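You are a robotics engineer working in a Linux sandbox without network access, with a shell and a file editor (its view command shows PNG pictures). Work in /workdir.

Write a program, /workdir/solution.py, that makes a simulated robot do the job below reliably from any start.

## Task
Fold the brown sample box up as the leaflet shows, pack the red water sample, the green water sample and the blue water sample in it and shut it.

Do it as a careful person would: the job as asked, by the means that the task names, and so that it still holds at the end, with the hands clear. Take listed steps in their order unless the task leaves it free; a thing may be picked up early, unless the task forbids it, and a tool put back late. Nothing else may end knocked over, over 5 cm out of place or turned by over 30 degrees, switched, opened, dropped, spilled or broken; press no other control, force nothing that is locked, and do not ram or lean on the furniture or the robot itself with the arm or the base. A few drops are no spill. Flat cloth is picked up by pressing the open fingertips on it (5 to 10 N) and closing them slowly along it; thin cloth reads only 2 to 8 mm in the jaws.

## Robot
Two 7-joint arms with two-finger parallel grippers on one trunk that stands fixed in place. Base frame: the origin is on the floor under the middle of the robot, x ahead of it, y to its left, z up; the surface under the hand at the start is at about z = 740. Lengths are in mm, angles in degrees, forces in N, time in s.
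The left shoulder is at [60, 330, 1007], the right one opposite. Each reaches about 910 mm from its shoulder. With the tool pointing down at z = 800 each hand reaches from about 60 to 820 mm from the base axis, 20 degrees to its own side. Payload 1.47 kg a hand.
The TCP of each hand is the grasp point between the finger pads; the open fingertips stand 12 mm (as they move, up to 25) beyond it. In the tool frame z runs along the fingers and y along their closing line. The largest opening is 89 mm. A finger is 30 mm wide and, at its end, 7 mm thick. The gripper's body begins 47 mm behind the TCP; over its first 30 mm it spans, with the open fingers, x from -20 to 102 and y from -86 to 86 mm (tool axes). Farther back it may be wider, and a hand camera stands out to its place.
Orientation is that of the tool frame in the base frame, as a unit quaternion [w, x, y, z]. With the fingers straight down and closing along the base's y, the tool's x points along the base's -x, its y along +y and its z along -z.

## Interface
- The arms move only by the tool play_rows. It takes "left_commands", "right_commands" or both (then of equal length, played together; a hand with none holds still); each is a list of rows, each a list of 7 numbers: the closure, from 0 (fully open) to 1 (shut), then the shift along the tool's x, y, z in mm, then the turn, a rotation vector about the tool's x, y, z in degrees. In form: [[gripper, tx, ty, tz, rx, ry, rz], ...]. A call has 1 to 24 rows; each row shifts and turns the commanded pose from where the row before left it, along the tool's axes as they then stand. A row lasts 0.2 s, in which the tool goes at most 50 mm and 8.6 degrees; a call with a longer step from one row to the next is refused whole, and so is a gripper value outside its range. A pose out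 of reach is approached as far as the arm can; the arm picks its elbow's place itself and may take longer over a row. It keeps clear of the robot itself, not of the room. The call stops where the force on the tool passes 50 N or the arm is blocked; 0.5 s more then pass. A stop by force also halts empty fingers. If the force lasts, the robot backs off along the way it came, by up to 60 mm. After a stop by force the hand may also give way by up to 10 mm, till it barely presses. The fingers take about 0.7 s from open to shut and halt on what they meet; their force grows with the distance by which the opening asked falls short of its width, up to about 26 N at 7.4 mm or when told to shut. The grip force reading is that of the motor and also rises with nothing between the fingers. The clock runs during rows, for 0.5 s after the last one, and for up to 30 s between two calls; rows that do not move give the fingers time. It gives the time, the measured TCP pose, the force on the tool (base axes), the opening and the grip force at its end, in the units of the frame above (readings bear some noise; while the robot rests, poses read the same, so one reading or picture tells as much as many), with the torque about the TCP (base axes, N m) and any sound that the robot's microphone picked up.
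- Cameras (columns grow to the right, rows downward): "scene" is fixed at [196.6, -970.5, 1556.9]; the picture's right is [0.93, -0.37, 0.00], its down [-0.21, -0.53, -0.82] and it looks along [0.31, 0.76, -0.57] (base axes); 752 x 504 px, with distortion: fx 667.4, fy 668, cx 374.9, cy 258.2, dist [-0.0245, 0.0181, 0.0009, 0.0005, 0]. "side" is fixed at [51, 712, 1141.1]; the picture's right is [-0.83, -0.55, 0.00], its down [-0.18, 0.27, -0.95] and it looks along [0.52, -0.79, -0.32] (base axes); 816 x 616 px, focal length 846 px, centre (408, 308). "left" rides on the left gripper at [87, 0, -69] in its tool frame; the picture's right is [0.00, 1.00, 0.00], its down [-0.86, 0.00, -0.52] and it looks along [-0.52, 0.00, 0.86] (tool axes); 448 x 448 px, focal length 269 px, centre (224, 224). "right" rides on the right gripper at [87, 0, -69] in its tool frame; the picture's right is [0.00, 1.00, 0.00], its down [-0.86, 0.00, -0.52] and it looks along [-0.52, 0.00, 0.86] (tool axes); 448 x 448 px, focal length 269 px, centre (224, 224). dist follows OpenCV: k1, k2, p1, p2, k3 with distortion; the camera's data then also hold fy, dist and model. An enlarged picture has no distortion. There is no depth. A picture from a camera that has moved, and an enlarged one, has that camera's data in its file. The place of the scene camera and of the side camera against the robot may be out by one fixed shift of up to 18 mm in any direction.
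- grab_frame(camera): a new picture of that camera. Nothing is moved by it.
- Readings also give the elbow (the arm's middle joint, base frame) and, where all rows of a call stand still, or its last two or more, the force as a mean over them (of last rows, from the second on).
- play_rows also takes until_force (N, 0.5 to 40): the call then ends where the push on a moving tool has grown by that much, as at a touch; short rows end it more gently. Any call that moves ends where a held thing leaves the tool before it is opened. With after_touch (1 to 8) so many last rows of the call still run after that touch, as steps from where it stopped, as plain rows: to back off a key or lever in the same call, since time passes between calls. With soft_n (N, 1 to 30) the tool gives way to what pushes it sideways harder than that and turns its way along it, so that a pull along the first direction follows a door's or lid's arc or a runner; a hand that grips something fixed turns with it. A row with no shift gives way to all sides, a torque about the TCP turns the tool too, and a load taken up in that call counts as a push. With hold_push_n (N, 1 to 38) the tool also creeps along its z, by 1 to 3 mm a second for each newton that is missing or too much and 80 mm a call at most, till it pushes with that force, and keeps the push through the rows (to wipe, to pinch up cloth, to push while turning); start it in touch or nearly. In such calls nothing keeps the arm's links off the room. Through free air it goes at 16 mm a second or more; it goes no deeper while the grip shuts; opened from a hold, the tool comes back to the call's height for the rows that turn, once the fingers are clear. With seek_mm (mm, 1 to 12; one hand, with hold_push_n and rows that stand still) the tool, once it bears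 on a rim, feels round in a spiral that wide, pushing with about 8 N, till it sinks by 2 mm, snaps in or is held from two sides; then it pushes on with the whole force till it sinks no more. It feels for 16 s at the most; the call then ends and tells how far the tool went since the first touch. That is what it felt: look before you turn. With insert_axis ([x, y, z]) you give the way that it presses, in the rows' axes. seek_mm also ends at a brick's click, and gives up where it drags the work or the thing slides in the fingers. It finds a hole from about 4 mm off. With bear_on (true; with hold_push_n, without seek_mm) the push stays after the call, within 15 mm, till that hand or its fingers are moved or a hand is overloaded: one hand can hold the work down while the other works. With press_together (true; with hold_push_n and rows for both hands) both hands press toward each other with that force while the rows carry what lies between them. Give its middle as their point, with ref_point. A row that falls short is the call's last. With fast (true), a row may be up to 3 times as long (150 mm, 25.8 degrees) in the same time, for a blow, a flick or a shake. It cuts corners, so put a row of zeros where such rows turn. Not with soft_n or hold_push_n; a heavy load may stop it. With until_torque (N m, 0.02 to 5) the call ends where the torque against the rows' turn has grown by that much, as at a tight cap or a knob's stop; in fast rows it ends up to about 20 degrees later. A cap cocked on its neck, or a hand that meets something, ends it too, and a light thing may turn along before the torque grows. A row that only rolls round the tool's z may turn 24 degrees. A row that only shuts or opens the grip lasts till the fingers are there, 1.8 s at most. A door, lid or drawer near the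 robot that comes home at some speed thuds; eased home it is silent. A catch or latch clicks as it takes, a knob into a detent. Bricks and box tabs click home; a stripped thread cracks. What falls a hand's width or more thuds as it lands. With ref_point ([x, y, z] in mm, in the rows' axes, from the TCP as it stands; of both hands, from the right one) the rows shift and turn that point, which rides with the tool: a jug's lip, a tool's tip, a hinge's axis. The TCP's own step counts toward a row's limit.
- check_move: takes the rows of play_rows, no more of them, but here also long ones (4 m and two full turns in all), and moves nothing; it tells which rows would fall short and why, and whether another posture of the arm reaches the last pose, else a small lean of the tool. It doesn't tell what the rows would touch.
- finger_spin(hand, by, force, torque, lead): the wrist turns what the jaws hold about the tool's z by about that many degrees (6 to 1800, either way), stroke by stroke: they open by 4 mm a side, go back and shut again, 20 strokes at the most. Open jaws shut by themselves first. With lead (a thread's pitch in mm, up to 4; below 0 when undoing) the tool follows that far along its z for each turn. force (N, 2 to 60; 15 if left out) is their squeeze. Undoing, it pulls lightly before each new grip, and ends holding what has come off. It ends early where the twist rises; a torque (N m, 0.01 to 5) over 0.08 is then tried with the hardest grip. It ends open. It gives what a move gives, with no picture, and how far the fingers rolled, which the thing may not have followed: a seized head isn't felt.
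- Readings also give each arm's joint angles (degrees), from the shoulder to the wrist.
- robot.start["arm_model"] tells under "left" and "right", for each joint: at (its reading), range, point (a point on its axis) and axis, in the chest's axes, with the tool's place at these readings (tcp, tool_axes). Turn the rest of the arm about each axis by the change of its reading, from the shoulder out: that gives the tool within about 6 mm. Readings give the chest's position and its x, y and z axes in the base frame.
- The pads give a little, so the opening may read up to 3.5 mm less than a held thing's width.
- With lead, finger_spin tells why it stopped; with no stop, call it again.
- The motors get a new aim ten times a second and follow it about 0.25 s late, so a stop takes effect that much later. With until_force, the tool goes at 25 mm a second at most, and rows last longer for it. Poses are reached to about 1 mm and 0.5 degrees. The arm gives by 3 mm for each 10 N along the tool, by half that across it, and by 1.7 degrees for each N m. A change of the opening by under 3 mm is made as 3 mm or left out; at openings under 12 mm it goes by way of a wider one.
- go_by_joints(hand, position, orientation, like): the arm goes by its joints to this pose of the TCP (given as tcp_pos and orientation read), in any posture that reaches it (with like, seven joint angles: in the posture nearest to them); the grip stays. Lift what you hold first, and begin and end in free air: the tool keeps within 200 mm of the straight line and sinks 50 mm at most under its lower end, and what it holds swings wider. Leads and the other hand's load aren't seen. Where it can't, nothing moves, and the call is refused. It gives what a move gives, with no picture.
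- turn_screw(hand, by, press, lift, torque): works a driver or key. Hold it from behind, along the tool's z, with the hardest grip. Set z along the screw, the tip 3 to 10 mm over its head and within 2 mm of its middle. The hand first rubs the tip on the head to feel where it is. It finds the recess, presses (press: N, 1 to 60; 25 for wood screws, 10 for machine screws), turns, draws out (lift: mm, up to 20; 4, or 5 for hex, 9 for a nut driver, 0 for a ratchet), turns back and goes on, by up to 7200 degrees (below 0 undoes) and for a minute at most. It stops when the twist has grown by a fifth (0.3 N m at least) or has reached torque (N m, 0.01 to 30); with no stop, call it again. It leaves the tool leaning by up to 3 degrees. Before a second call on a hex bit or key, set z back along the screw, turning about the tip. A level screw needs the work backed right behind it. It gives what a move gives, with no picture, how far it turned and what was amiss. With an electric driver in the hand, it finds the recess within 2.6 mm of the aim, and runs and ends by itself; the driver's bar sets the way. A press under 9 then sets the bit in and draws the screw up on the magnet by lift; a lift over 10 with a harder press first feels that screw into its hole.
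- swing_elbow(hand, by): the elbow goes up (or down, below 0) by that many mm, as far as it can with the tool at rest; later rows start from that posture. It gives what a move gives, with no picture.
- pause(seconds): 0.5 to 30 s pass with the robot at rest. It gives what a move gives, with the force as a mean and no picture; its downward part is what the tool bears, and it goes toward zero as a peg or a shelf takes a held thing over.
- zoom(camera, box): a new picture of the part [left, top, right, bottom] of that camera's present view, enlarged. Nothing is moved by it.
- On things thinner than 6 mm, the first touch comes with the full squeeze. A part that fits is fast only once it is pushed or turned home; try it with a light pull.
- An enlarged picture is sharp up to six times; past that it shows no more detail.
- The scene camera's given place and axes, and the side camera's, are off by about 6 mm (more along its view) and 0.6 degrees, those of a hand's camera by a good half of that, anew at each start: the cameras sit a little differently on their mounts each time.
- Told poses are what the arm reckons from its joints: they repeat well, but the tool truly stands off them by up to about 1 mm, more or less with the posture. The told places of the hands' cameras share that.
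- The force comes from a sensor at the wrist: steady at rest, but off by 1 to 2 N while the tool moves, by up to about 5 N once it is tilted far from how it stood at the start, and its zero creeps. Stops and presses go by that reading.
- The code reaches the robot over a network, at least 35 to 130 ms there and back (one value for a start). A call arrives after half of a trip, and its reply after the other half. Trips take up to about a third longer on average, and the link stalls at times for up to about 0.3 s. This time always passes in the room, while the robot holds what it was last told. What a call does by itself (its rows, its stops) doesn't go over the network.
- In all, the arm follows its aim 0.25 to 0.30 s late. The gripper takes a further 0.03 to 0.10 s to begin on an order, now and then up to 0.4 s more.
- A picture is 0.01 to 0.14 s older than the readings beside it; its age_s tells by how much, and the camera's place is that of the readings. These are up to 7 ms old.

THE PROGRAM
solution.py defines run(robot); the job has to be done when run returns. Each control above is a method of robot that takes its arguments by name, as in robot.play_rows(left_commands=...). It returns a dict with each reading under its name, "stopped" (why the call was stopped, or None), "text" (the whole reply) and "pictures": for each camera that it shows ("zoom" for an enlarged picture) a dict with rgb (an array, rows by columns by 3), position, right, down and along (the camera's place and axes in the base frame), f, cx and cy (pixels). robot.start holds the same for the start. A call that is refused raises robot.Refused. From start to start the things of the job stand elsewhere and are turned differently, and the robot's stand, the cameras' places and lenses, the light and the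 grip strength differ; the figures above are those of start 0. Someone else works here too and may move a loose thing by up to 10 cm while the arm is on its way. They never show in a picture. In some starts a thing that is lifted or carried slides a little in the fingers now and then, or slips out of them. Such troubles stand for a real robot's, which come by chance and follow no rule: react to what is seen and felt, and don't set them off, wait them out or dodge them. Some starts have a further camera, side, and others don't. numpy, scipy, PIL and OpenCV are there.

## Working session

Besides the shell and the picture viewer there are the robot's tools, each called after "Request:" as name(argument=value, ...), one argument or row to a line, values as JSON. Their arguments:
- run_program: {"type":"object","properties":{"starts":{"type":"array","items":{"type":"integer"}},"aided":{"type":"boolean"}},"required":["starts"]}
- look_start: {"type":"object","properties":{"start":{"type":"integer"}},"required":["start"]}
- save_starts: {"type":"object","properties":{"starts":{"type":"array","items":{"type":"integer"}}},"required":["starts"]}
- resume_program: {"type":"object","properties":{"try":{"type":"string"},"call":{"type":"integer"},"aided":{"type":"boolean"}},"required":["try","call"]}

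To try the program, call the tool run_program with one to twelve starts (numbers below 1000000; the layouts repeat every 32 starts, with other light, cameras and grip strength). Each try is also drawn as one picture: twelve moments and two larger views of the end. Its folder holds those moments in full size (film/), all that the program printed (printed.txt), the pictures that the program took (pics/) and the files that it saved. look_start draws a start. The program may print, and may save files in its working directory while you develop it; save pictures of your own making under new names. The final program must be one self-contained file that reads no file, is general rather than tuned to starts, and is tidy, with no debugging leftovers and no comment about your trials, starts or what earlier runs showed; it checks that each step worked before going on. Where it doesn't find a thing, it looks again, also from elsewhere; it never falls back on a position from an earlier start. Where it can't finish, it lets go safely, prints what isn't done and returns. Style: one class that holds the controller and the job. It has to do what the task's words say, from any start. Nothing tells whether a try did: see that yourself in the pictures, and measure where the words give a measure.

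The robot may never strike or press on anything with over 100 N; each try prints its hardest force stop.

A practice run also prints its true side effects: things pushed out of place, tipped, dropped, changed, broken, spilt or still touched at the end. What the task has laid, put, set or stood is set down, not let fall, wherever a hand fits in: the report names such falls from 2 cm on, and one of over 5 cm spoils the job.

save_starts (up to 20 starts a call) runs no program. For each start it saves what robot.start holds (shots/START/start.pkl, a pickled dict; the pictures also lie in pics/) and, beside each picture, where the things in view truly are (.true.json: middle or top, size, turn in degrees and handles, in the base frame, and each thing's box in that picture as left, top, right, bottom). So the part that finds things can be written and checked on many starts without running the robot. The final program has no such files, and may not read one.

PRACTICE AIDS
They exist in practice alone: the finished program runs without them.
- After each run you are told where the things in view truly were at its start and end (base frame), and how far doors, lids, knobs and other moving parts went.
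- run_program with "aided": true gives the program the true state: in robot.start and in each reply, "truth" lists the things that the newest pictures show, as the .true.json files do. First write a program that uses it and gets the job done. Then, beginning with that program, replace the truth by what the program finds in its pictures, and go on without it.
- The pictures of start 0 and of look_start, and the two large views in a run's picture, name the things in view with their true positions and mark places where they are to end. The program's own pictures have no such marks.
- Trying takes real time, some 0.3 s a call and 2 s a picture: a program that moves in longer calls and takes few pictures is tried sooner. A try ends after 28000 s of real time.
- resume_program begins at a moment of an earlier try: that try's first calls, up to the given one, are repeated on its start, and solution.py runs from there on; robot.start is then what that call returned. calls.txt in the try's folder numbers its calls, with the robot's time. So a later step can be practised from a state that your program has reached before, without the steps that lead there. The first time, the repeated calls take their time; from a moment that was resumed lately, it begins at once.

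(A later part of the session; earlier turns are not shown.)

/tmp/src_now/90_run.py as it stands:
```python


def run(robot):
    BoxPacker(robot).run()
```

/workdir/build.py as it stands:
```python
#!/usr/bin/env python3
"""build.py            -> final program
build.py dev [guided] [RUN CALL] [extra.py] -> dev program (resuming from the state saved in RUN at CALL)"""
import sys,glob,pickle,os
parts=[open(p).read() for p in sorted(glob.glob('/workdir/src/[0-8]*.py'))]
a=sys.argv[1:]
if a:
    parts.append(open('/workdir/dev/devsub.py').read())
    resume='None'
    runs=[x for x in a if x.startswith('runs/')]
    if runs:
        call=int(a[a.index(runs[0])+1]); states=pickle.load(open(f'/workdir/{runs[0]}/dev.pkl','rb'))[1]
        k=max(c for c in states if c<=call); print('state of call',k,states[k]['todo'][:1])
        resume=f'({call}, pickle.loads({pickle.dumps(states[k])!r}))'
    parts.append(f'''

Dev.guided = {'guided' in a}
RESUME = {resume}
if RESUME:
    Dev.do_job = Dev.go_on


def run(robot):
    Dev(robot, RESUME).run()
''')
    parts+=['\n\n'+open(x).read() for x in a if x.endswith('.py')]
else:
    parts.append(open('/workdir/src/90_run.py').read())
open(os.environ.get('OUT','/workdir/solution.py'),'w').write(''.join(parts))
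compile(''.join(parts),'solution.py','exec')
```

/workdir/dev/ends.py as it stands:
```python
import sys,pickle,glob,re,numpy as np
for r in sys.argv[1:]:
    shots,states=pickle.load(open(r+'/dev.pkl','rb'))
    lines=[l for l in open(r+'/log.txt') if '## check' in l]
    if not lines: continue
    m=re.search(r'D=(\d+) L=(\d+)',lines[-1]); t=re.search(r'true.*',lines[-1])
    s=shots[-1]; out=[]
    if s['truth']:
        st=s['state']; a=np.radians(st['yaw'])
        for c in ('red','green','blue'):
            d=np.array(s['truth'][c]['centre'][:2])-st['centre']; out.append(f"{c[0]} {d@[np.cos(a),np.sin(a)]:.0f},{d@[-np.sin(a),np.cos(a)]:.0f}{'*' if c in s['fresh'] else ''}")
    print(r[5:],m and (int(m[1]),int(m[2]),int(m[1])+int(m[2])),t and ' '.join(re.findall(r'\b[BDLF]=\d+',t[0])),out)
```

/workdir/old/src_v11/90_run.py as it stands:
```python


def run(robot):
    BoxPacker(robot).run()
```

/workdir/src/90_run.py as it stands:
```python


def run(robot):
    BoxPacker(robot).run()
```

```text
truly, at the end (base frame, mm): brown sample box middle [407.0, -27.0, 741.0], turned -119.0 degrees; red water sample middle [435.0, 13.0, 757.0], turned -28.0 degrees; brown sample box inside top [409.0, -28.0, 743.0], turned -119.0 degrees; green water sample middle [408.0, -24.0, 757.0], turned -28.0 degrees; blue water sample middle [387.0, -66.0, 757.0], turned -29.0 degrees; brown sample box right side middle [368.0, -98.0, 763.0], turned to 91.1 degrees (shut 90.0, open 0.0); brown sample box right lid wing middle [374.0, -96.0, 765.0], turned to 90.4 degrees (shut 90.0, open 0.0); brown sample box right back ear middle [435.0, -107.0, 762.0], turned to 89.4 degrees (shut 90.0, open 0.0); brown sample box left front ear middle [379.0, 51.0, 762.0], turned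 to 89.6 degrees (shut 90.0, open 0.0); brown sample box right front ear middle [326.0, -43.0, 762.0], turned to 89.6 degrees (shut 90.0, open 0.0)
truly, parts that move: brown sample box left side turns from 90 (shut) to 0 (open) degrees: 0 at the start, 0 to 156.8 on the way, 91.1 at the end; brown sample box left back ear turns from 90 (shut) to 0 (open) degrees: 0 at the start, -66.4 to 160.3 on the way, 89.4 at the end; brown sample box left front ear turns from 90 (shut) to 0 (open) degrees: -0 at the start, -66.4 to 163.1 on the way, 89.6 at the end; brown sample box right back ear turns from 90 (shut) to 0 (open) degrees: 0 at the start, -64.4 to 160.5 on the way, 89.4 at the end; brown sample box right side turns from 90 (shut) to 0 (open) degrees: 0 at the start, 0 to 156.2 on the way, 91.1 at the end; brown sample box back wall turns from 90 (shut) to 0 (open) degrees: -0 at the start, -0.4 to 90.6 on the way, 87.3 at the end; brown sample box left lid wing turns from 90 (shut) to 0 (open) degrees: 0 at the start, 0 to 161 on the way, 95.1 at the end; brown sample box front wall turns from 90 (shut) to 0 (open) degrees: -0 at the start, -0.1 to 90.9 on the way, 89.3 at the end
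The box is folded, packed and shut.

start 4125: the program ran to its end; ended at 808 s after 421 calls; force stops 0; side effects: none; picture: runs/074_start4125/film.png
truly, at the start (base frame, mm): brown sample box middle [603.0, -154.0, 741.0], turned 57.0 degrees; red water sample middle [514.0, -333.0, 754.0], turned 54.0 degrees; brown sample box inside top [602.0, -153.0, 743.0], turned 57.0 degrees; green water sample middle [385.0, -238.0, 754.0], turned 107.0 degrees; blue water sample middle [696.0, 67.0, 754.0], turned -54.0 degrees; brown sample box right lid wing middle [507.0, 18.0, 741.0], turned to 0.0 degrees (shut 90.0, open 0.0); brown sample box lid flap middle [393.0, -19.0, 741.0], turned to 0.0 degrees (shut 90.0, open 0.0); brown sample box lid middle [459.0, -61.0, 741.0], turned to -0.0 degrees (shut 90.0, open 0.0); brown sample box right back ear middle [585.0, -20.0, 741.0], turned to 0.0 degrees (shut 90.0, open 0.0); brown sample box back wall middle [529.0, -106.0, 741.0], turned to -0.0 degrees (shut 90.0, open 0.0); brown sample box left lid wing middle [406.0, -138.0, 741.0], turned to 0.0 degrees (shut 90.0, open 0.0); brown sample box left side middle [547.0, -241.0, 741.0], turned to 0.0 degrees (shut 90.0, open 0.0); brown sample box right side middle [659.0, -67.0, 741.0], turned to 0.0 degrees (shut 90.0, open 0.0); brown sample box left front ear middle [623.0, -289.0, 741.0], turned to -0.0 degrees (shut 90.0, open 0.0); brown sample box left back ear middle [474.0, -193.0, 741.0], turned to 0.0 degrees (shut 90.0, open 0.0); box leaflet middle [835.0, -406.0, 873.0], turned -122.0 degrees
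truly, at the end (base frame, mm): brown sample box middle [491.0, -225.0, 741.0], turned 1.0 degrees; red water sample middle [443.0, -219.0, 757.0], turned 91.0 degrees; brown sample box inside top [491.0, -223.0, 743.0], turned 1.0 degrees; green water sample middle [487.0, -221.0, 757.0], turned 94.0 degrees; blue water sample middle [536.0, -219.0, 757.0], turned -90.0 degrees; brown sample box left front ear middle [438.0, -288.0, 763.0], turned to 89.6 degrees (shut 90.0, open 0.0); brown sample box wall top middle [492.0, -288.0, 784.0], turned to 91.4 degrees (shut 90.0, open 0.0); brown sample box left side middle [410.0, -225.0, 763.0], turned to 90.3 degrees (shut 90.0, open 0.0); brown sample box left lid wing middle [414.0, -220.0, 766.0], turned to 89.7 degrees (shut 90.0, open 0.0); brown sample box front wall middle [492.0, -291.0, 763.0], turned to 89.3 degrees (shut 90.0, open 0.0); brown sample box inner wall middle [492.0, -284.0, 763.0], turned to 87.6 degrees (shut 90.0, open 0.0); brown sample box lid flap middle [492.0, -280.0, 763.0], turned to 84.7 degrees (shut 90.0, open 0.0); brown sample box lid middle [491.0, -217.0, 782.0], turned to 94.8 degrees (shut 90.0, open 0.0); brown sample box right front ear middle [547.0, -287.0, 763.0], turned to 89.5 degrees (shut 90.0, open 0.0); brown sample box left back ear middle [434.0, -162.0, 763.0], turned to 89.4 degrees (shut 90.0, open 0.0); brown sample box back wall middle [491.0, -157.0, 763.0], turned to 87.2 degrees (shut 90.0, open 0.0)
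truly, parts that move: brown sample box right lid wing turns from 90 (shut) to 0 (open) degrees: 0 at the start, 0 to 160.2 on the way, 94.6 at the end; brown sample box lid flap turns from 90 (shut) to 0 (open) degrees: 0 at the start, -0.1 to 110.1 on the way, 84.7 at the end; brown sample box lid turns from 90 (shut) to 0 (open) degrees: -0 at the start, -0.4 to 94.8 on the way, 94.8 at the end; brown sample box right back ear turns from 90 (shut) to 0 (open) degrees: 0 at the start, -27.2 to 158.2 on the way, 89.3 at the end; brown sample box back wall turns from 90 (shut) to 0 (open) degrees: -0 at the start, -1.1 to 90.6 on the way, 87.2 at the end; brown sample box left lid wing turns from 90 (shut) to 0 (open) degrees: 0 at the start, 0 to 158.4 on the way, 89.7 at the end; brown sample box left side turns from 90 (shut) to 0 (open) degrees: 0 at the start, 0 to 153.3 on the way, 90.3 at the end; brown sample box right side turns from 90 (shut) to 0 (open) degrees: 0 at the start, 0 to 145.7 on the way, 89.6 at the end
The box is folded, packed and shut.

start 4126: the program ran to its end; ended at 800 s after 450 calls; force stops 0; side effects: none; picture: runs/074_start4126/film.png
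truly, at the start (base frame, mm): brown sample box middle [394.0, -27.0, 741.0], turned -82.0 degrees; red water sample middle [396.0, -197.0, 754.0], turned 141.0 degrees; brown sample box inside top [395.0, -27.0, 743.0], turned -82.0 degrees; green water sample middle [544.0, -186.0, 754.0], turned -24.0 degrees; blue water sample middle [418.0, 200.0, 754.0], turned -65.0 degrees; brown sample box left back ear middle [466.0, 87.0, 741.0], turned to 0.0 degrees (shut 90.0, open 0.0); brown sample box left side middle [379.0, 75.0, 741.0], turned to 0.0 degrees (shut 90.0, open 0.0); brown sample box left lid wing middle [553.0, 89.0, 741.0], turned to 0.0 degrees (shut 90.0, open 0.0); brown sample box back wall middle [481.0, -15.0, 741.0], turned to -0.0 degrees (shut 90.0, open 0.0); brown sample box lid middle [563.0, -3.0, 741.0], turned to -0.0 degrees (shut 90.0, open 0.0); brown sample box left front ear middle [290.0, 62.0, 741.0], turned to -0.0 degrees (shut 90.0, open 0.0); brown sample box front wall middle [306.0, -39.0, 741.0], turned to -0.0 degrees (shut 90.0, open 0.0); brown sample box lid flap middle [641.0, 8.0, 741.0], turned to 0.0 degrees (shut 90.0, open 0.0); brown sample box wall top middle [282.0, -43.0, 741.0], turned to -0.0 degrees (shut 90.0, open 0.0); brown sample box right back ear middle [495.0, -117.0, 741.0], turned to 0.0 degrees (shut 90.0, open 0.0); brown sample box right side middle [408.0, -129.0, 741.0], turned to 0.0 degrees (shut 90.0, open 0.0)
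truly, at the end (base frame, mm): brown sample box middle [376.0, -27.0, 741.0], turned -120.0 degrees; red water sample middle [399.0, 13.0, 757.0], turned 150.0 degrees; brown sample box inside top [378.0, -28.0, 743.0], turned -120.0 degrees; green water sample middle [380.0, -27.0, 757.0], turned -31.0 degrees; blue water sample middle [355.0, -66.0, 757.0], turned 149.0 degrees; brown sample box right side middle [336.0, -98.0, 763.0], turned to 90.8 degrees (shut 90.0, open 0.0); brown sample box right lid wing middle [343.0, -95.0, 766.0], turned to 96.6 degrees (shut 90.0, open 0.0); brown sample box right back ear middle [403.0, -108.0, 763.0], turned to 89.4 degrees (shut 90.0, open 0.0); brown sample box left front ear middle [348.0, 51.0, 763.0], turned to 89.6 degrees (shut 90.0, open 0.0); brown sample box right front ear middle [294.0, -43.0, 763.0], turned to 89.6 degrees (shut 90.0, open 0.0); brown sample box back wall middle [435.0, -61.0, 763.0], turned to 87.3 degrees (shut 90.0, open 0.0); brown sample box lid middle [382.0, -31.0, 782.0], turned to 95.4 degrees (shut 90.0, open 0.0)
truly, parts that move: brown sample box left back ear turns from 90 (shut) to 0 (open) degrees: 0 at the start, -66.5 to 158.5 on the way, 89.4 at the end; brown sample box left side turns from 90 (shut) to 0 (open) degrees: 0 at the start, 0 to 156.9 on the way, 90.8 at the end; brown sample box left lid wing turns from 90 (shut) to 0 (open) degrees: 0 at the start, 0 to 158.9 on the way, 90.2 at the end; brown sample box back wall turns from 90 (shut) to 0 (open) degrees: -0 at the start, -0.5 to 90.6 on the way, 87.3 at the end; brown sample box lid turns from 90 (shut) to 0 (open) degrees: -0 at the start, -0.4 to 95.4 on the way, 95.4 at the end; brown sample box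 left front ear turns from 90 (shut) to 0 (open) degrees: -0 at the start, -66.6 to 161.7 on the way, 89.6 at the end; brown sample box front wall turns from 90 (shut) to 0 (open) degrees: -0 at the start, -0.1 to 90.7 on the way, 89.3 at the end; brown sample box lid flap turns from 90 (shut) to 0 (open) degrees: 0 at the start, 0 to 107.6 on the way, 84 at the end
The box is folded, packed and shut.
```

```bash
cd /workdir; python3 dev/ends.py runs/074_*; for r in runs/074_*; do echo "== $r"; grep -E "TROUBLE|STOP|LOST|SHORT|CRASH|UNTWIST|thud|check[23]" $r/log.txt | cut -c1-170; done; cat runs/074_start4100/printed.txt
```

```text
074_start4097 (87, 97, 184) None []
074_start4098 (87, 99, 186) None []
074_start4100 (90, 96, 186) None []
074_start4101 (87, 97, 184) None []
074_start4102 (89, 90, 179) None []
074_start4104 (88, 107, 195) None []
074_start4105 (88, 98, 186) None []
074_start4107 (88, 101, 189) None []
074_start4119 (87, 93, 180) None []
074_start4124 (86, 94, 180) None []
074_start4125 (86, 97, 183) None []
074_start4126 (87, 95, 182) None []
== runs/074_start4097
[2 4s] ## UNTWIST [  44.4   -4.6  -26.7  103.7   -2.    80.2 -141.9] [  60.8   -9.7  -47.4  106.    -7.1   80.8 -145.2] [  44.5   -4.7  -26.7  103.9   -2.2   80.2 -141.9]
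[73 169s] ## UNTWIST [ 16.4  -8.1  -1.1 110.9  -0.2  77.6 105.2] [-64.8 -26.8  71.3 107.2  25.3  82.5  91. ] [ 16.4  -8.1  -1.1 110.9  -0.2  77.6 105.2] [-16.1 -46.8  -0.
[112 242s] ## STOP stopped in row 3 (left hand): the held thing left the tool; the commanded pose is now the measured one
[127 271s] ## STOP stopped in row 3 (right hand): the held thing left the tool; the commanded pose is now the measured one
[158 328s] ## STOP stopped in row 3 (right hand): the held thing left the tool; the commanded pose is now the measured one
[173 354s] ## STOP stopped in row 3 (right hand): the held thing left the tool; the commanded pose is now the measured one
[443 827s] ## UNTWIST [ 28.9  -0.2 -19.2 102.9  -0.2  77.5  99.4] [136.1 -25.6 -96.6  93.4 -25.8  84.4 131.7] [ 28.9  -0.3 -19.2 102.9  -0.2  77.5  99.4] [-16.2 -46.4   0
== runs/074_start4098
[2 4s] ## UNTWIST [  34.4   -4.3  -17.2  103.7   -1.2   80.4 -142.6] [  78.7  -16.1  -60.9  106.2  -14.1   81.7 -139.1] [  34.4   -4.2  -17.1  103.7   -1.3   80.3 -142.6]
[82 174s] ## STOP stopped in row 3 (right hand): the held thing left the tool; the commanded pose is now the measured one
[97 198s] ## STOP stopped in row 3 (right hand): the held thing left the tool; the commanded pose is now the measured one
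[112 223s] ## STOP stopped in row 3 (right hand): the held thing left the tool; the commanded pose is now the measured one
[127 247s] ## STOP stopped in row 3 (right hand): the held thing left the tool; the commanded pose is now the measured one
[210 390s] ## SHORT right hand out of reach, approached as far as the arm can: row 10 (row 10: the arm would meet the robot's body; short by 4.0 mm and 3.0 degrees)
[213 399s] ## UNTWIST [ 28.9  12.6  -7.1 135.1  23.8  47.7  34.8] [142.6  41.8 -70.2 131.6 176.5   0.3 149.2] [ 28.9  12.6  -7.1 135.1  23.8  47.7  34.8] [ -18.1  -46.7  
[227 423s] ## UNTWIST [ 25.3 -16.3   1.3 119.    0.1  77.7 116.6] [-56.7 -44.5  51.3 122.   33.2  89.3  74.8] [ 25.3 -16.3   1.3 119.    0.1  77.7 116.6] [-16.2 -46.6  -0
[324 592s] ## UNTWIST [ -9.3 -17.7  31.1 117.7   9.3  77.8 108.5] [-33.7 -28.5  38.7 122.6  17.9  80.7  88.6] [ -9.3 -17.7  31.1 117.7   9.3  77.8 108.5] [-16.3 -46.4   0
== runs/074_start4100
[3 6s] ## UNTWIST [  86.5   -9.8  -64.5  103.2   -8.9   81.2 -136.4] [  58.5   -9.4  -45.4  106.    -6.6   80.8 -145.2] [ -18.1  -46.6    1.2  146.     1.    80.5 -141.2]
[47 91s] ## UNTWIST [ -5.1   0.1  16.2 102.4   0.1  77.6 100.9] [-24.5   7.5  49.8  96.5  -6.2  78.4 116. ] [ -5.1   0.2  16.1 102.4   0.1  77.6 100.9] [-16.3 -46.5   0. 
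[129 256s] ## STOP stopped in row 3 (left hand): the held thing left the tool; the commanded pose is now the measured one
[145 283s] ## STOP stopped in row 3 (left hand): the held thing left the tool; the commanded pose is now the measured one
[174 345s] ## STOP stopped in row 3 (right hand): the held thing left the tool; the commanded pose is now the measured one
[189 370s] ## STOP stopped in row 3 (right hand): the held thing left the tool; the commanded pose is now the measured one
[468 860s] ## UNTWIST [ 67.6   5.  -52.5  98.8   4.2  78.4 104.2] [  8.9   1.4   6.9 101.   -0.4  77.5 105.7] [-16.5 -46.8   0.  146.2   0.1  80.3  73.3] [  8.9   1.4   6
== runs/074_start4101
[2 5s] ## UNTWIST [  41.    -4.2  -23.4  103.4   -1.7   80.7 -142.1] [  92.8  -26.   -68.1  105.5  -24.    85.1 -130.9] [  41.    -4.2  -23.4  103.4   -1.7   80.6 -142.1]
[108 228s] ## STOP stopped in row 3 (left hand): the held thing left the tool; the commanded pose is now the measured one
[123 253s] ## STOP stopped in row 3 (right hand): the held thing left the tool; the commanded pose is now the measured one
[150 299s] ## STOP stopped in row 3 (right hand): the held thing left the tool; the commanded pose is now the measured one
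[165 325s] ## STOP stopped in row 3 (right hand): the held thing left the tool; the commanded pose is now the measured one
[190 369s] ## UNTWIST [ 71.5  -9.7 -44.8 109.9  -6.8  76.9 118.5] [ 20.3 -10.9  -5.2 114.   -1.1  76.7 105.6] [-16.6 -46.4   0.2 146.    0.   80.4  73.8] [ 20.3 -10.9  -5
[246 466s] ## STOP stopped in row 3 (left hand): the held thing left the tool; the commanded pose is now the measured one
[347 631s] ## check2 0.38  at [554.3  32.8] -209.6 F=51
[362 662s] ## UNTWIST [ 94.   -8.4 -63.1 106.2  -7.8  77.9 122.8] [-43.1 -17.6  46.2 114.2  13.   78.7  89.3] [-16.1 -46.7  -0.2 146.1   0.   80.5  73.6] [-16.6 -46.5   0
[445 805s] ## UNTWIST [ -1.5  -3.3  23.8 106.2   1.7  76.5 111.5] [ 86.2 -21.1 -62.8 110.5 -18.8  79.9 118.5] [ -1.5  -3.3  23.8 106.2   1.7  76.5 111.5] [-16.4 -46.7   0
== runs/074_start4102
[2 4s] ## UNTWIST [  39.5   -4.2  -21.9  103.6   -1.5   80.4 -142.1] [  61.5  -10.2  -47.7  106.3   -7.6   80.7 -144.5] [  39.4   -4.3  -21.9  103.6   -1.5   80.5 -142.1]
[115 233s] ## STOP stopped in row 3 (right hand): the held thing left the tool; the commanded pose is now the measured one
[130 258s] ## STOP stopped in row 3 (right hand): the held thing left the tool; the commanded pose is now the measured one
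[145 283s] ## STOP stopped in row 3 (right hand): the held thing left the tool; the commanded pose is now the measured one
[160 307s] ## STOP stopped in row 3 (right hand): the held thing left the tool; the commanded pose is now the measured one
== runs/074_start4104
[3 6s] ## UNTWIST [  27.3   -4.1  -10.2  103.7   -0.7   80.2 -143. ] [  85.5  -19.   -65.5  105.6  -17.2   83.  -136.6] [  27.3   -4.   -10.2  103.7   -0.7   80.2 -143. ]
[85 201s] ## UNTWIST [-21.6 -11.   43.8 110.8   7.6  77.3 109.9] [-29.8 -18.1  35.7 117.1  10.9  78.1  92.2] [-16.6 -46.7   0.1 146.1   0.2  80.5  73.7] [-29.8 -18.   35.
[100 229s] ## STOP stopped in row 3 (right hand): the held thing left the tool; the commanded pose is now the measured one
[115 255s] ## STOP stopped in row 3 (left hand): the held thing left the tool; the commanded pose is now the measured one
[130 280s] ## STOP stopped in row 3 (left hand): the held thing left the tool; the commanded pose is now the measured one
[133 285s] ## UNTWIST [  2.3 -10.4  17.8 113.1   3.2  76.7 108.9] [-34.8 -18.   44.4 115.   12.8  78.5  95.5] [  2.3 -10.   17.9 112.6   3.   77.2 109. ] [-16.3 -46.5   0
[148 311s] ## STOP stopped in row 3 (left hand): the held thing left the tool; the commanded pose is now the measured one
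[229 454s] ## STOP stopped in row 2 (right hand): the held thing left the tool; the commanded pose is now the measured one
== runs/074_start4105
[3 9s] ## UNTWIST [ 111.3  -33.3  -73.1  101.6  -31.6   89.2 -118.3] [  95.4  -28.3  -68.7  104.9  -26.5   86.6 -129.1] [ -17.8  -46.5    1.3  146.     0.7   80.5 -140.7]
[118 242s] ## STOP stopped in row 3 (left hand): the held thing left the tool; the commanded pose is now the measured one
[133 269s] ## STOP stopped in row 3 (right hand): the held thing left the tool; the commanded pose is now the measured one
[150 298s] ## STOP stopped in row 3 (right hand): the held thing left the tool; the commanded pose is now the measured one
[165 324s] ## STOP stopped in row 3 (right hand): the held thing left the tool; the commanded pose is now the measured one
[245 460s] ## STOP stopped in row 3 (left hand): the held thing left the tool; the commanded pose is now the measured one
== runs/074_start4107
[88 203s] ## UNTWIST [ 26.4   3.3   6.1  98.7  -0.4  78.  122.8] [-54.8 -18.5  48.5 114.3  14.2  78.7  79.2] [ 26.4   3.3   6.1  98.7  -0.4  78.  122.8] [-16.3 -46.6   0.
[103 231s] ## STOP stopped in row 3 (right hand): the held thing left the tool; the commanded pose is now the measured one
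[118 259s] ## STOP stopped in row 3 (left hand): the held thing left the tool; the commanded pose is now the measured one
[134 289s] ## STOP stopped in row 3 (left hand): the held thing left the tool; the commanded pose is now the measured one
[161 337s] ## STOP stopped in row 3 (left hand): the held thing left the tool; the commanded pose is now the measured one
== runs/074_start4119
[2 5s] ## UNTWIST [  52.4   -4.7  -34.2  103.5   -2.7   80.6 -141.3] [  73.7  -13.7  -57.4  106.3  -11.7   81.2 -140.9] [  52.4   -4.7  -34.2  103.5   -2.7   80.6 -141.3]
[97 186s] ## STOP stopped in row 3 (right hand): the held thing left the tool; the commanded pose is now the measured one
[124 234s] ## STOP stopped in row 3 (left hand): the held thing left the tool; the commanded pose is now the measured one
[127 244s] ## UNTWIST [-32.5  44.7 101.9  96.3 136.4 -93.6 -19.9] [ -2.5 -26.2  17.  126.4   7.5  78.8 101.5] [-16.3 -46.6   0.  146.    0.   80.5  73.8] [ -2.5 -26.1  17
[142 270s] ## STOP stopped in row 3 (right hand): the held thing left the tool; the commanded pose is now the measured one
[158 297s] ## STOP stopped in row 3 (right hand): the held thing left the tool; the commanded pose is now the measured one
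[239 432s] ## STOP stopped in row 3 (left hand): the held thing left the tool; the commanded pose is now the measured one
[387 691s] ## UNTWIST [ 29.8  -1.5  -1.1 104.1  -0.1  77.4 118.7] [-116.9   19.3  132.1  114.8  -14.4   78.5  110.1] [ 29.8  -1.5  -1.1 104.1  -0.1  77.4 118.7] [-16.5 -4
== runs/074_start4124
[2 4s] ## UNTWIST [  20.5   -4.1   -3.8  104.    -0.2   80.  -143.2] [ 100.7  -35.3  -69.   104.3  -32.6   90.  -124.2] [  20.5   -4.3   -3.8  103.9   -0.4   80.1 -143.3]
[82 165s] ## STOP stopped in row 3 (right hand): the held thing left the tool; the commanded pose is now the measured one
[97 194s] ## STOP stopped in row 3 (left hand): the held thing left the tool; the commanded pose is now the measured one
[112 222s] ## STOP stopped in row 3 (right hand): the held thing left the tool; the commanded pose is now the measured one
[127 247s] ## STOP stopped in row 3 (right hand): the held thing left the tool; the commanded pose is now the measured one
[205 380s] ## STOP stopped in row 3 (left hand): the held thing left the tool; the commanded pose is now the measured one
[390 712s] ## SHORT left hand out of reach, approached as far as the arm can: row 17 (row 17: joint 6, 7 at its end (1 is at the shoulder); short by 5.0 mm and 10.0 degre
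[392 718s] ## UNTWIST [ -99.6  -60.1   74.3   88.9 -111.1  -94.7  175.2] [  2.1 -10.9   5.3 114.    1.1  77.   97.2] [-15.6 -46.8  -0.4 146.2  -0.3  80.4  -5.6] [  2.1 -1
[395 724s] ## UNTWIST [-27.2  -1.9  53.9 103.8   1.8  77.5 116.2] [  2.1 -10.8   5.4 114.    1.1  76.9  97.2] [-16.4 -46.6  -0.2 146.2   0.   80.4  73.1] [  2.1 -10.8   5
[422 777s] ## UNTWIST [-51.4 -30.9  63.9 111.7  27.2  84.2  95.6] [ 19.9 -19.9  -7.  122.2  -2.5  77.7 103.9] [-16.4 -46.8   0.  146.2   0.1  80.4  73.4] [ 19.9 -19.9  -7
== runs/074_start4125
[106 243s] ## STOP stopped in row 3 (left hand): the held thing left the tool; the commanded pose is now the measured one
[122 271s] ## STOP stopped in row 3 (left hand): the held thing left the tool; the commanded pose is now the measured one
[137 296s] ## STOP stopped in row 3 (left hand): the held thing left the tool; the commanded pose is now the measured one
[152 324s] ## STOP stopped in row 3 (left hand): the held thing left the tool; the commanded pose is now the measured one
[246 487s] ## SHORT left hand out of reach, approached as far as the arm can: row 1 (row 1: the arm would meet the other arm; short by 13.0 mm and 3.0 degrees)
[249 492s] ## UNTWIST [ 95.7  49.5 -35.6  84.5 -31.9  40.6   9.8] [-38.9  30.1  51.  103.9 -19.9  75.8  26.1] [ 95.7  49.5 -35.6  84.5 -31.9  40.6   9.8] [-15.7 -46.7  -0
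[252 499s] ## UNTWIST [ 98.9  -6.4 -62.8 105.6  -5.6  77.1 127.6] [-32.3 -19.8  30.4 119.3  10.3  78.1  84.3] [-16.3 -46.4   0.1 145.9   0.   80.6  74. ] [-32.3 -19.8  30
[326 639s] ## UNTWIST [-30.8  -6.5  58.3 106.3   5.8  77.  116. ] [-26.  -16.9  27.9 117.4   7.9  78.   89.5] [-16.4 -46.6   0.1 146.    0.1  80.6  73.6] [-26.  -16.8  27
== runs/074_start4126
[2 5s] ## UNTWIST [  20.2   -3.9   -3.5  103.5   -0.2   80.3 -143.4] [  81.   -16.6  -62.6  105.9  -15.    82.2 -138.6] [  20.2   -3.9   -3.5  103.6   -0.2   80.3 -143.5]
[95 184s] ## STOP stopped in row 3 (right hand): the held thing left the tool; the commanded pose is now the measured one
[122 230s] ## STOP stopped in row 3 (left hand): the held thing left the tool; the commanded pose is now the measured one
[137 259s] ## STOP stopped in row 3 (right hand): the held thing left the tool; the commanded pose is now the measured one
[153 287s] ## STOP stopped in row 3 (right hand): the held thing left the tool; the commanded pose is now the measured one
[254 452s] ## UNTWIST [ 97.7 -16.6 -61.3 109.8 -14.5  79.  130. ] [  2.5 -16.7   6.7 119.4   2.2  77.3  98.6] [-16.3 -46.4   0.  145.9  -0.1  80.6  73.9] [  2.5 -16.7   6
[368 648s] ## check2 0.37  at [379.3 -29.9] -119.8 
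[381 672s] ## UNTWIST [ 22.  -10.2   8.1 113.3   1.6  76.7 119.2] [-57.3 -37.   49.4 121.3  27.4  85.7  73.6] [ 22.  -10.2   8.1 113.3   1.6  76.7 119.2] [-16.2 -46.7  -0
The box is folded, packed and shut.
```

View /workdir/runs/074_start4100/film.png

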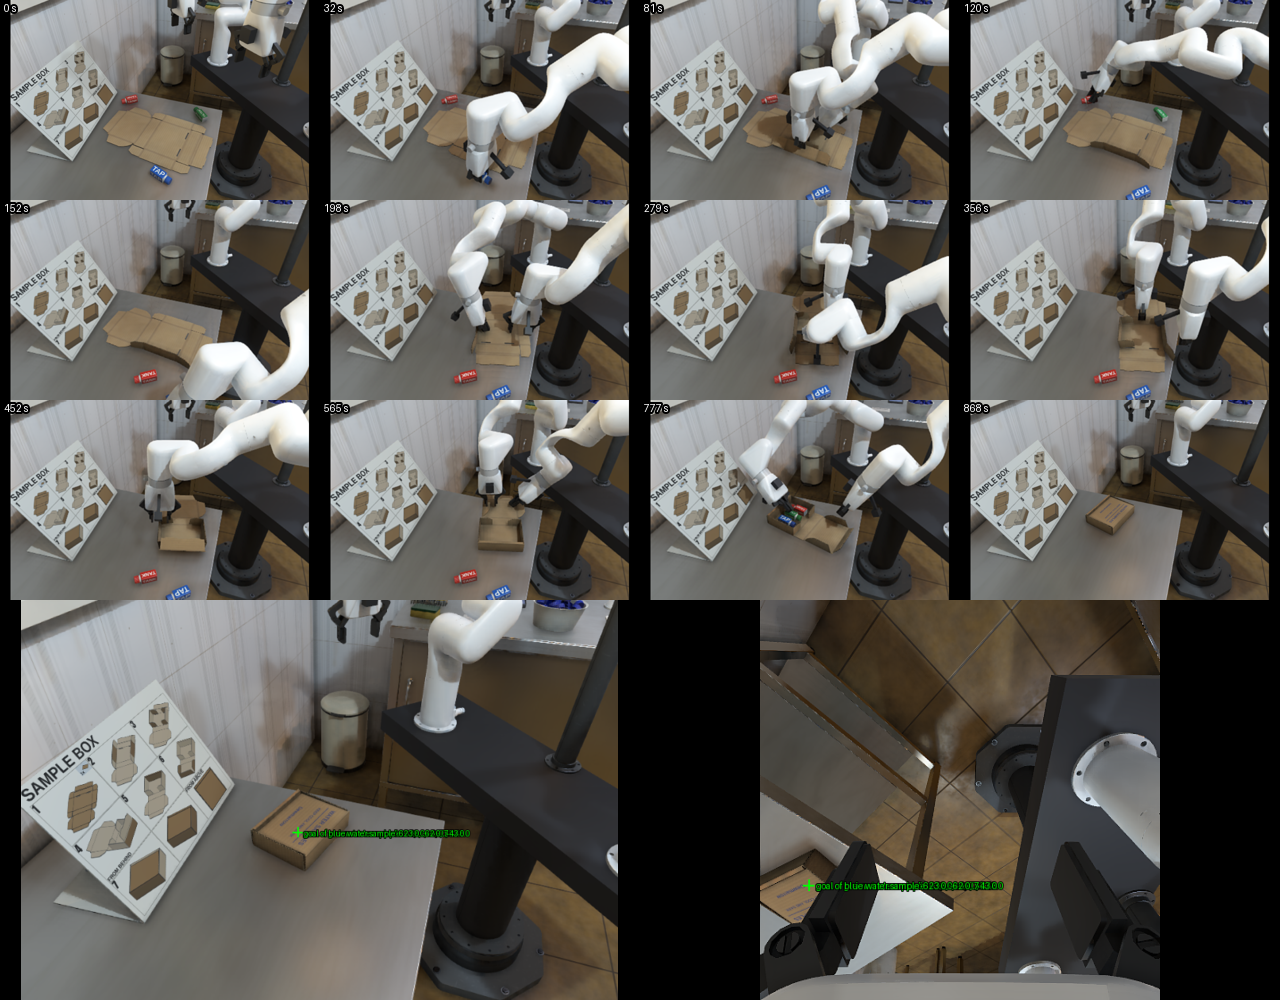

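```bash
cd /workdir; ls runs/074_start4100/film | tail -5; ls runs/074_start4100/pics | tail -6; cat > dev/lastpics.py <<'EOF'
import sys,glob,json,pickle,re,numpy as np,cv2
tiles=[]
for r in sys.argv[1:]:
    fs=sorted(glob.glob(r+'/pics/*.png'),key=lambda f:int(re.match(r'\d+',f.split('/')[-1])[0]))[-2:]
    for f in fs:
        im=cv2.imread(f); hsv=cv2.cvtColor(im,cv2.COLOR_BGR2HSV)
        im=cv2.resize(im[0:336,56:392],(300,300)); cv2.putText(im,r[-5:],(4,16),0,0.55,(0,255,0),2); tiles.append(im)
while len(tiles)%6: tiles.append(tiles[0]*0)
cv2.imwrite('/tmp/m.png',np.vstack([np.hstack(tiles[k:k+6]) for k in range(0,len(tiles),6)]))
EOF
python3 dev/lastpics.py runs/074_*
```

```text
07_356s.png
08_452s.png
09_565s.png
10_777s.png
11_868s.png
493_right.json
493_right.png
518_left.json
518_left.png
519_right.json
519_right.png
```

View /tmp/m.png

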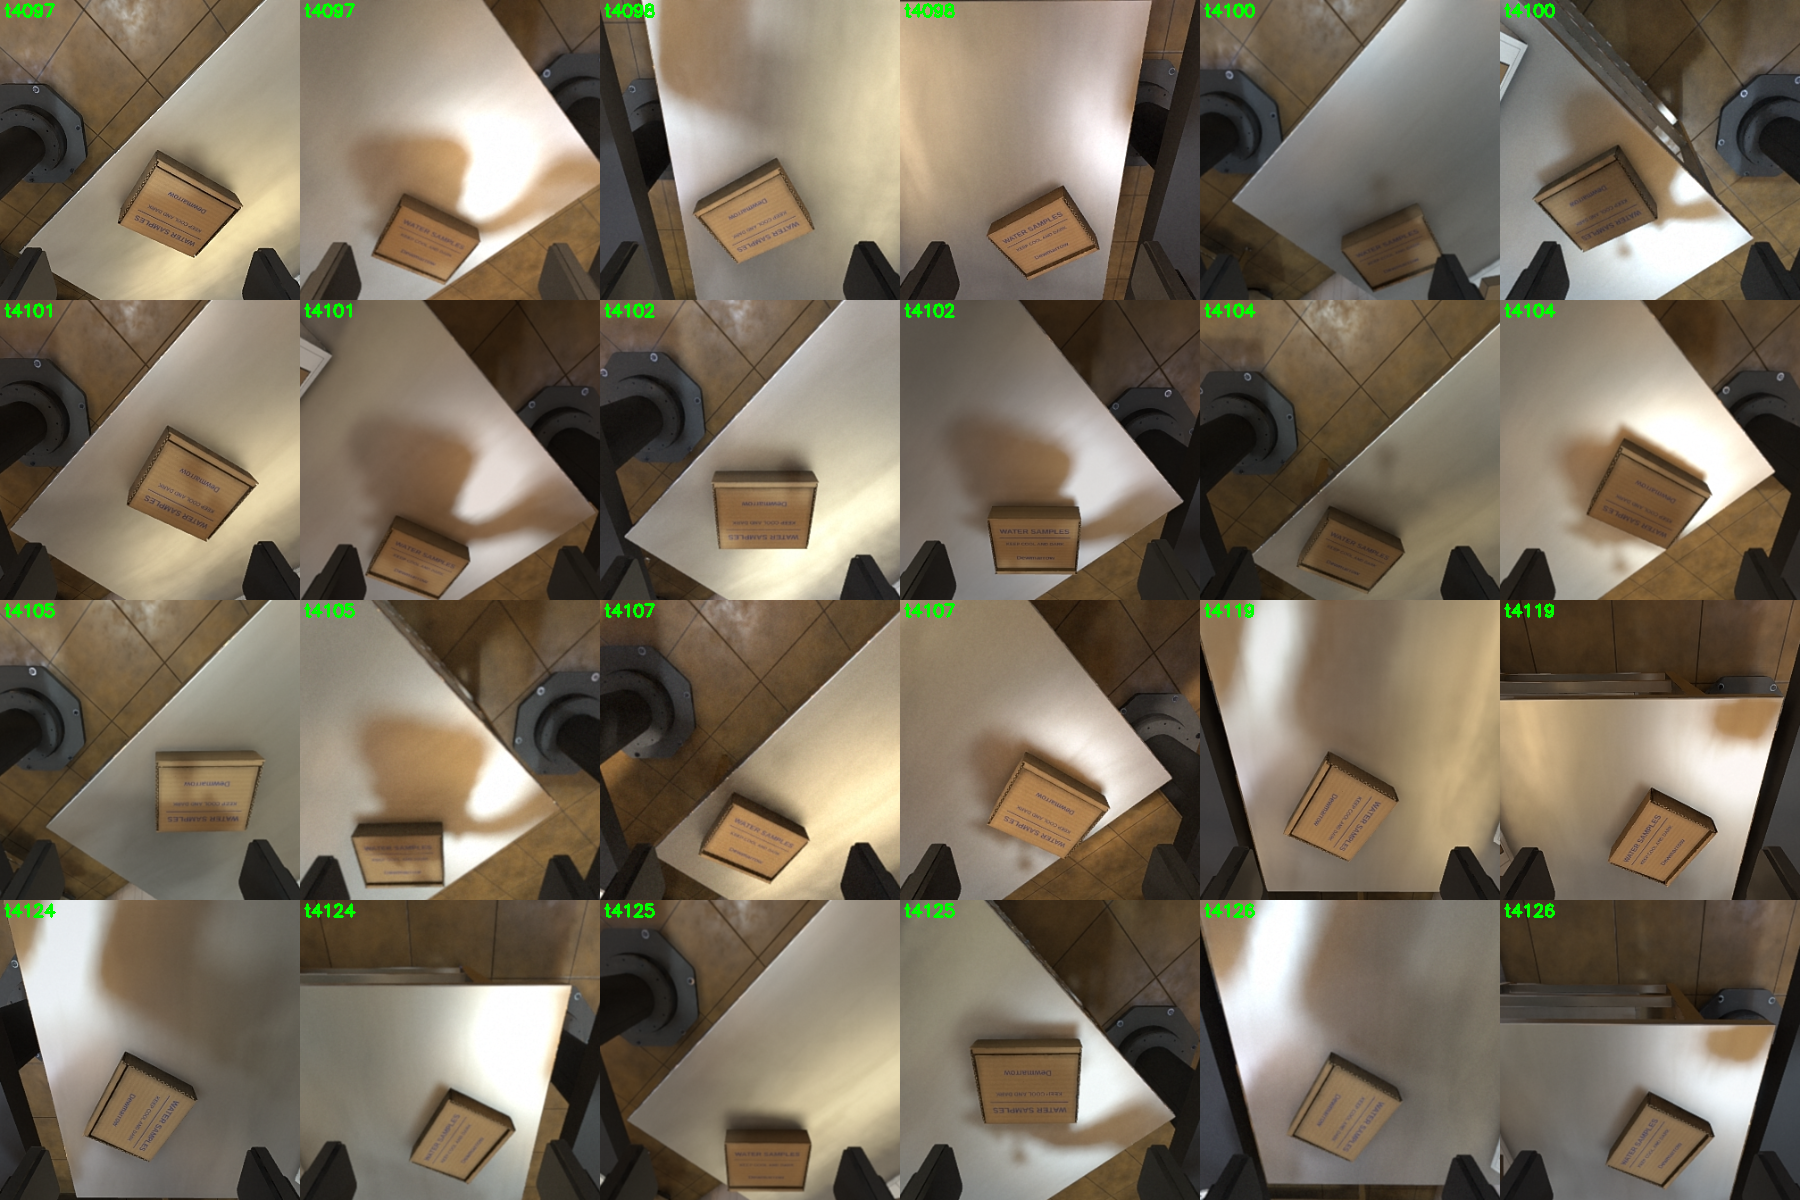

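```bash
cd /workdir; grep -h SOUND runs/074_*/log.txt | cut -c1-120 | head -30; python3 build.py; awk 'length>140' solution.py | wc -l; grep -n -i -E "pickle|open\(|truth|print\(|TODO:|debug|trial|start[0-9]" solution.py | cut -c1-160; wc solution.py
```

```text
[266 513s] ## SOUND heard: click, click
[220 410s] ## SOUND heard: click, click
[279 522s] ## SOUND heard: click, click
[260 485s] ## SOUND heard: click, click
[250 457s] ## SOUND heard: click, click
[240 471s] ## SOUND heard: click, click
[259 479s] ## SOUND heard: click, click
[252 494s] ## SOUND heard: click, click
[250 449s] ## SOUND heard: click, click
[217 398s] ## SOUND heard: click, click
[241 480s] ## SOUND heard: click, click
[249 441s] ## SOUND heard: click, click
7
834:            trials = [angles] + [trial for trial in angles + np.outer(sweep, way) if np.all((least <= trial) & (trial < 112))]
835:            angles = max(trials, key=lambda trial: self.rim_match(views, dict(zip(creases, trial)))[0] - 0.4 * np.minimum(np.abs(trial - first), 25).sum())
1803:                print(f"While trying to {what}: {trouble}.")
1816:        while self.todo:
1833:            print("The box is folded, packed and shut.")
1836:            print(f"Stopped: {trouble}. Not done: {', '.join(undone)}.")
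1841:            print(f"The hands stay where they are: {trouble}.")
  1845  12136 103194 solution.py
```

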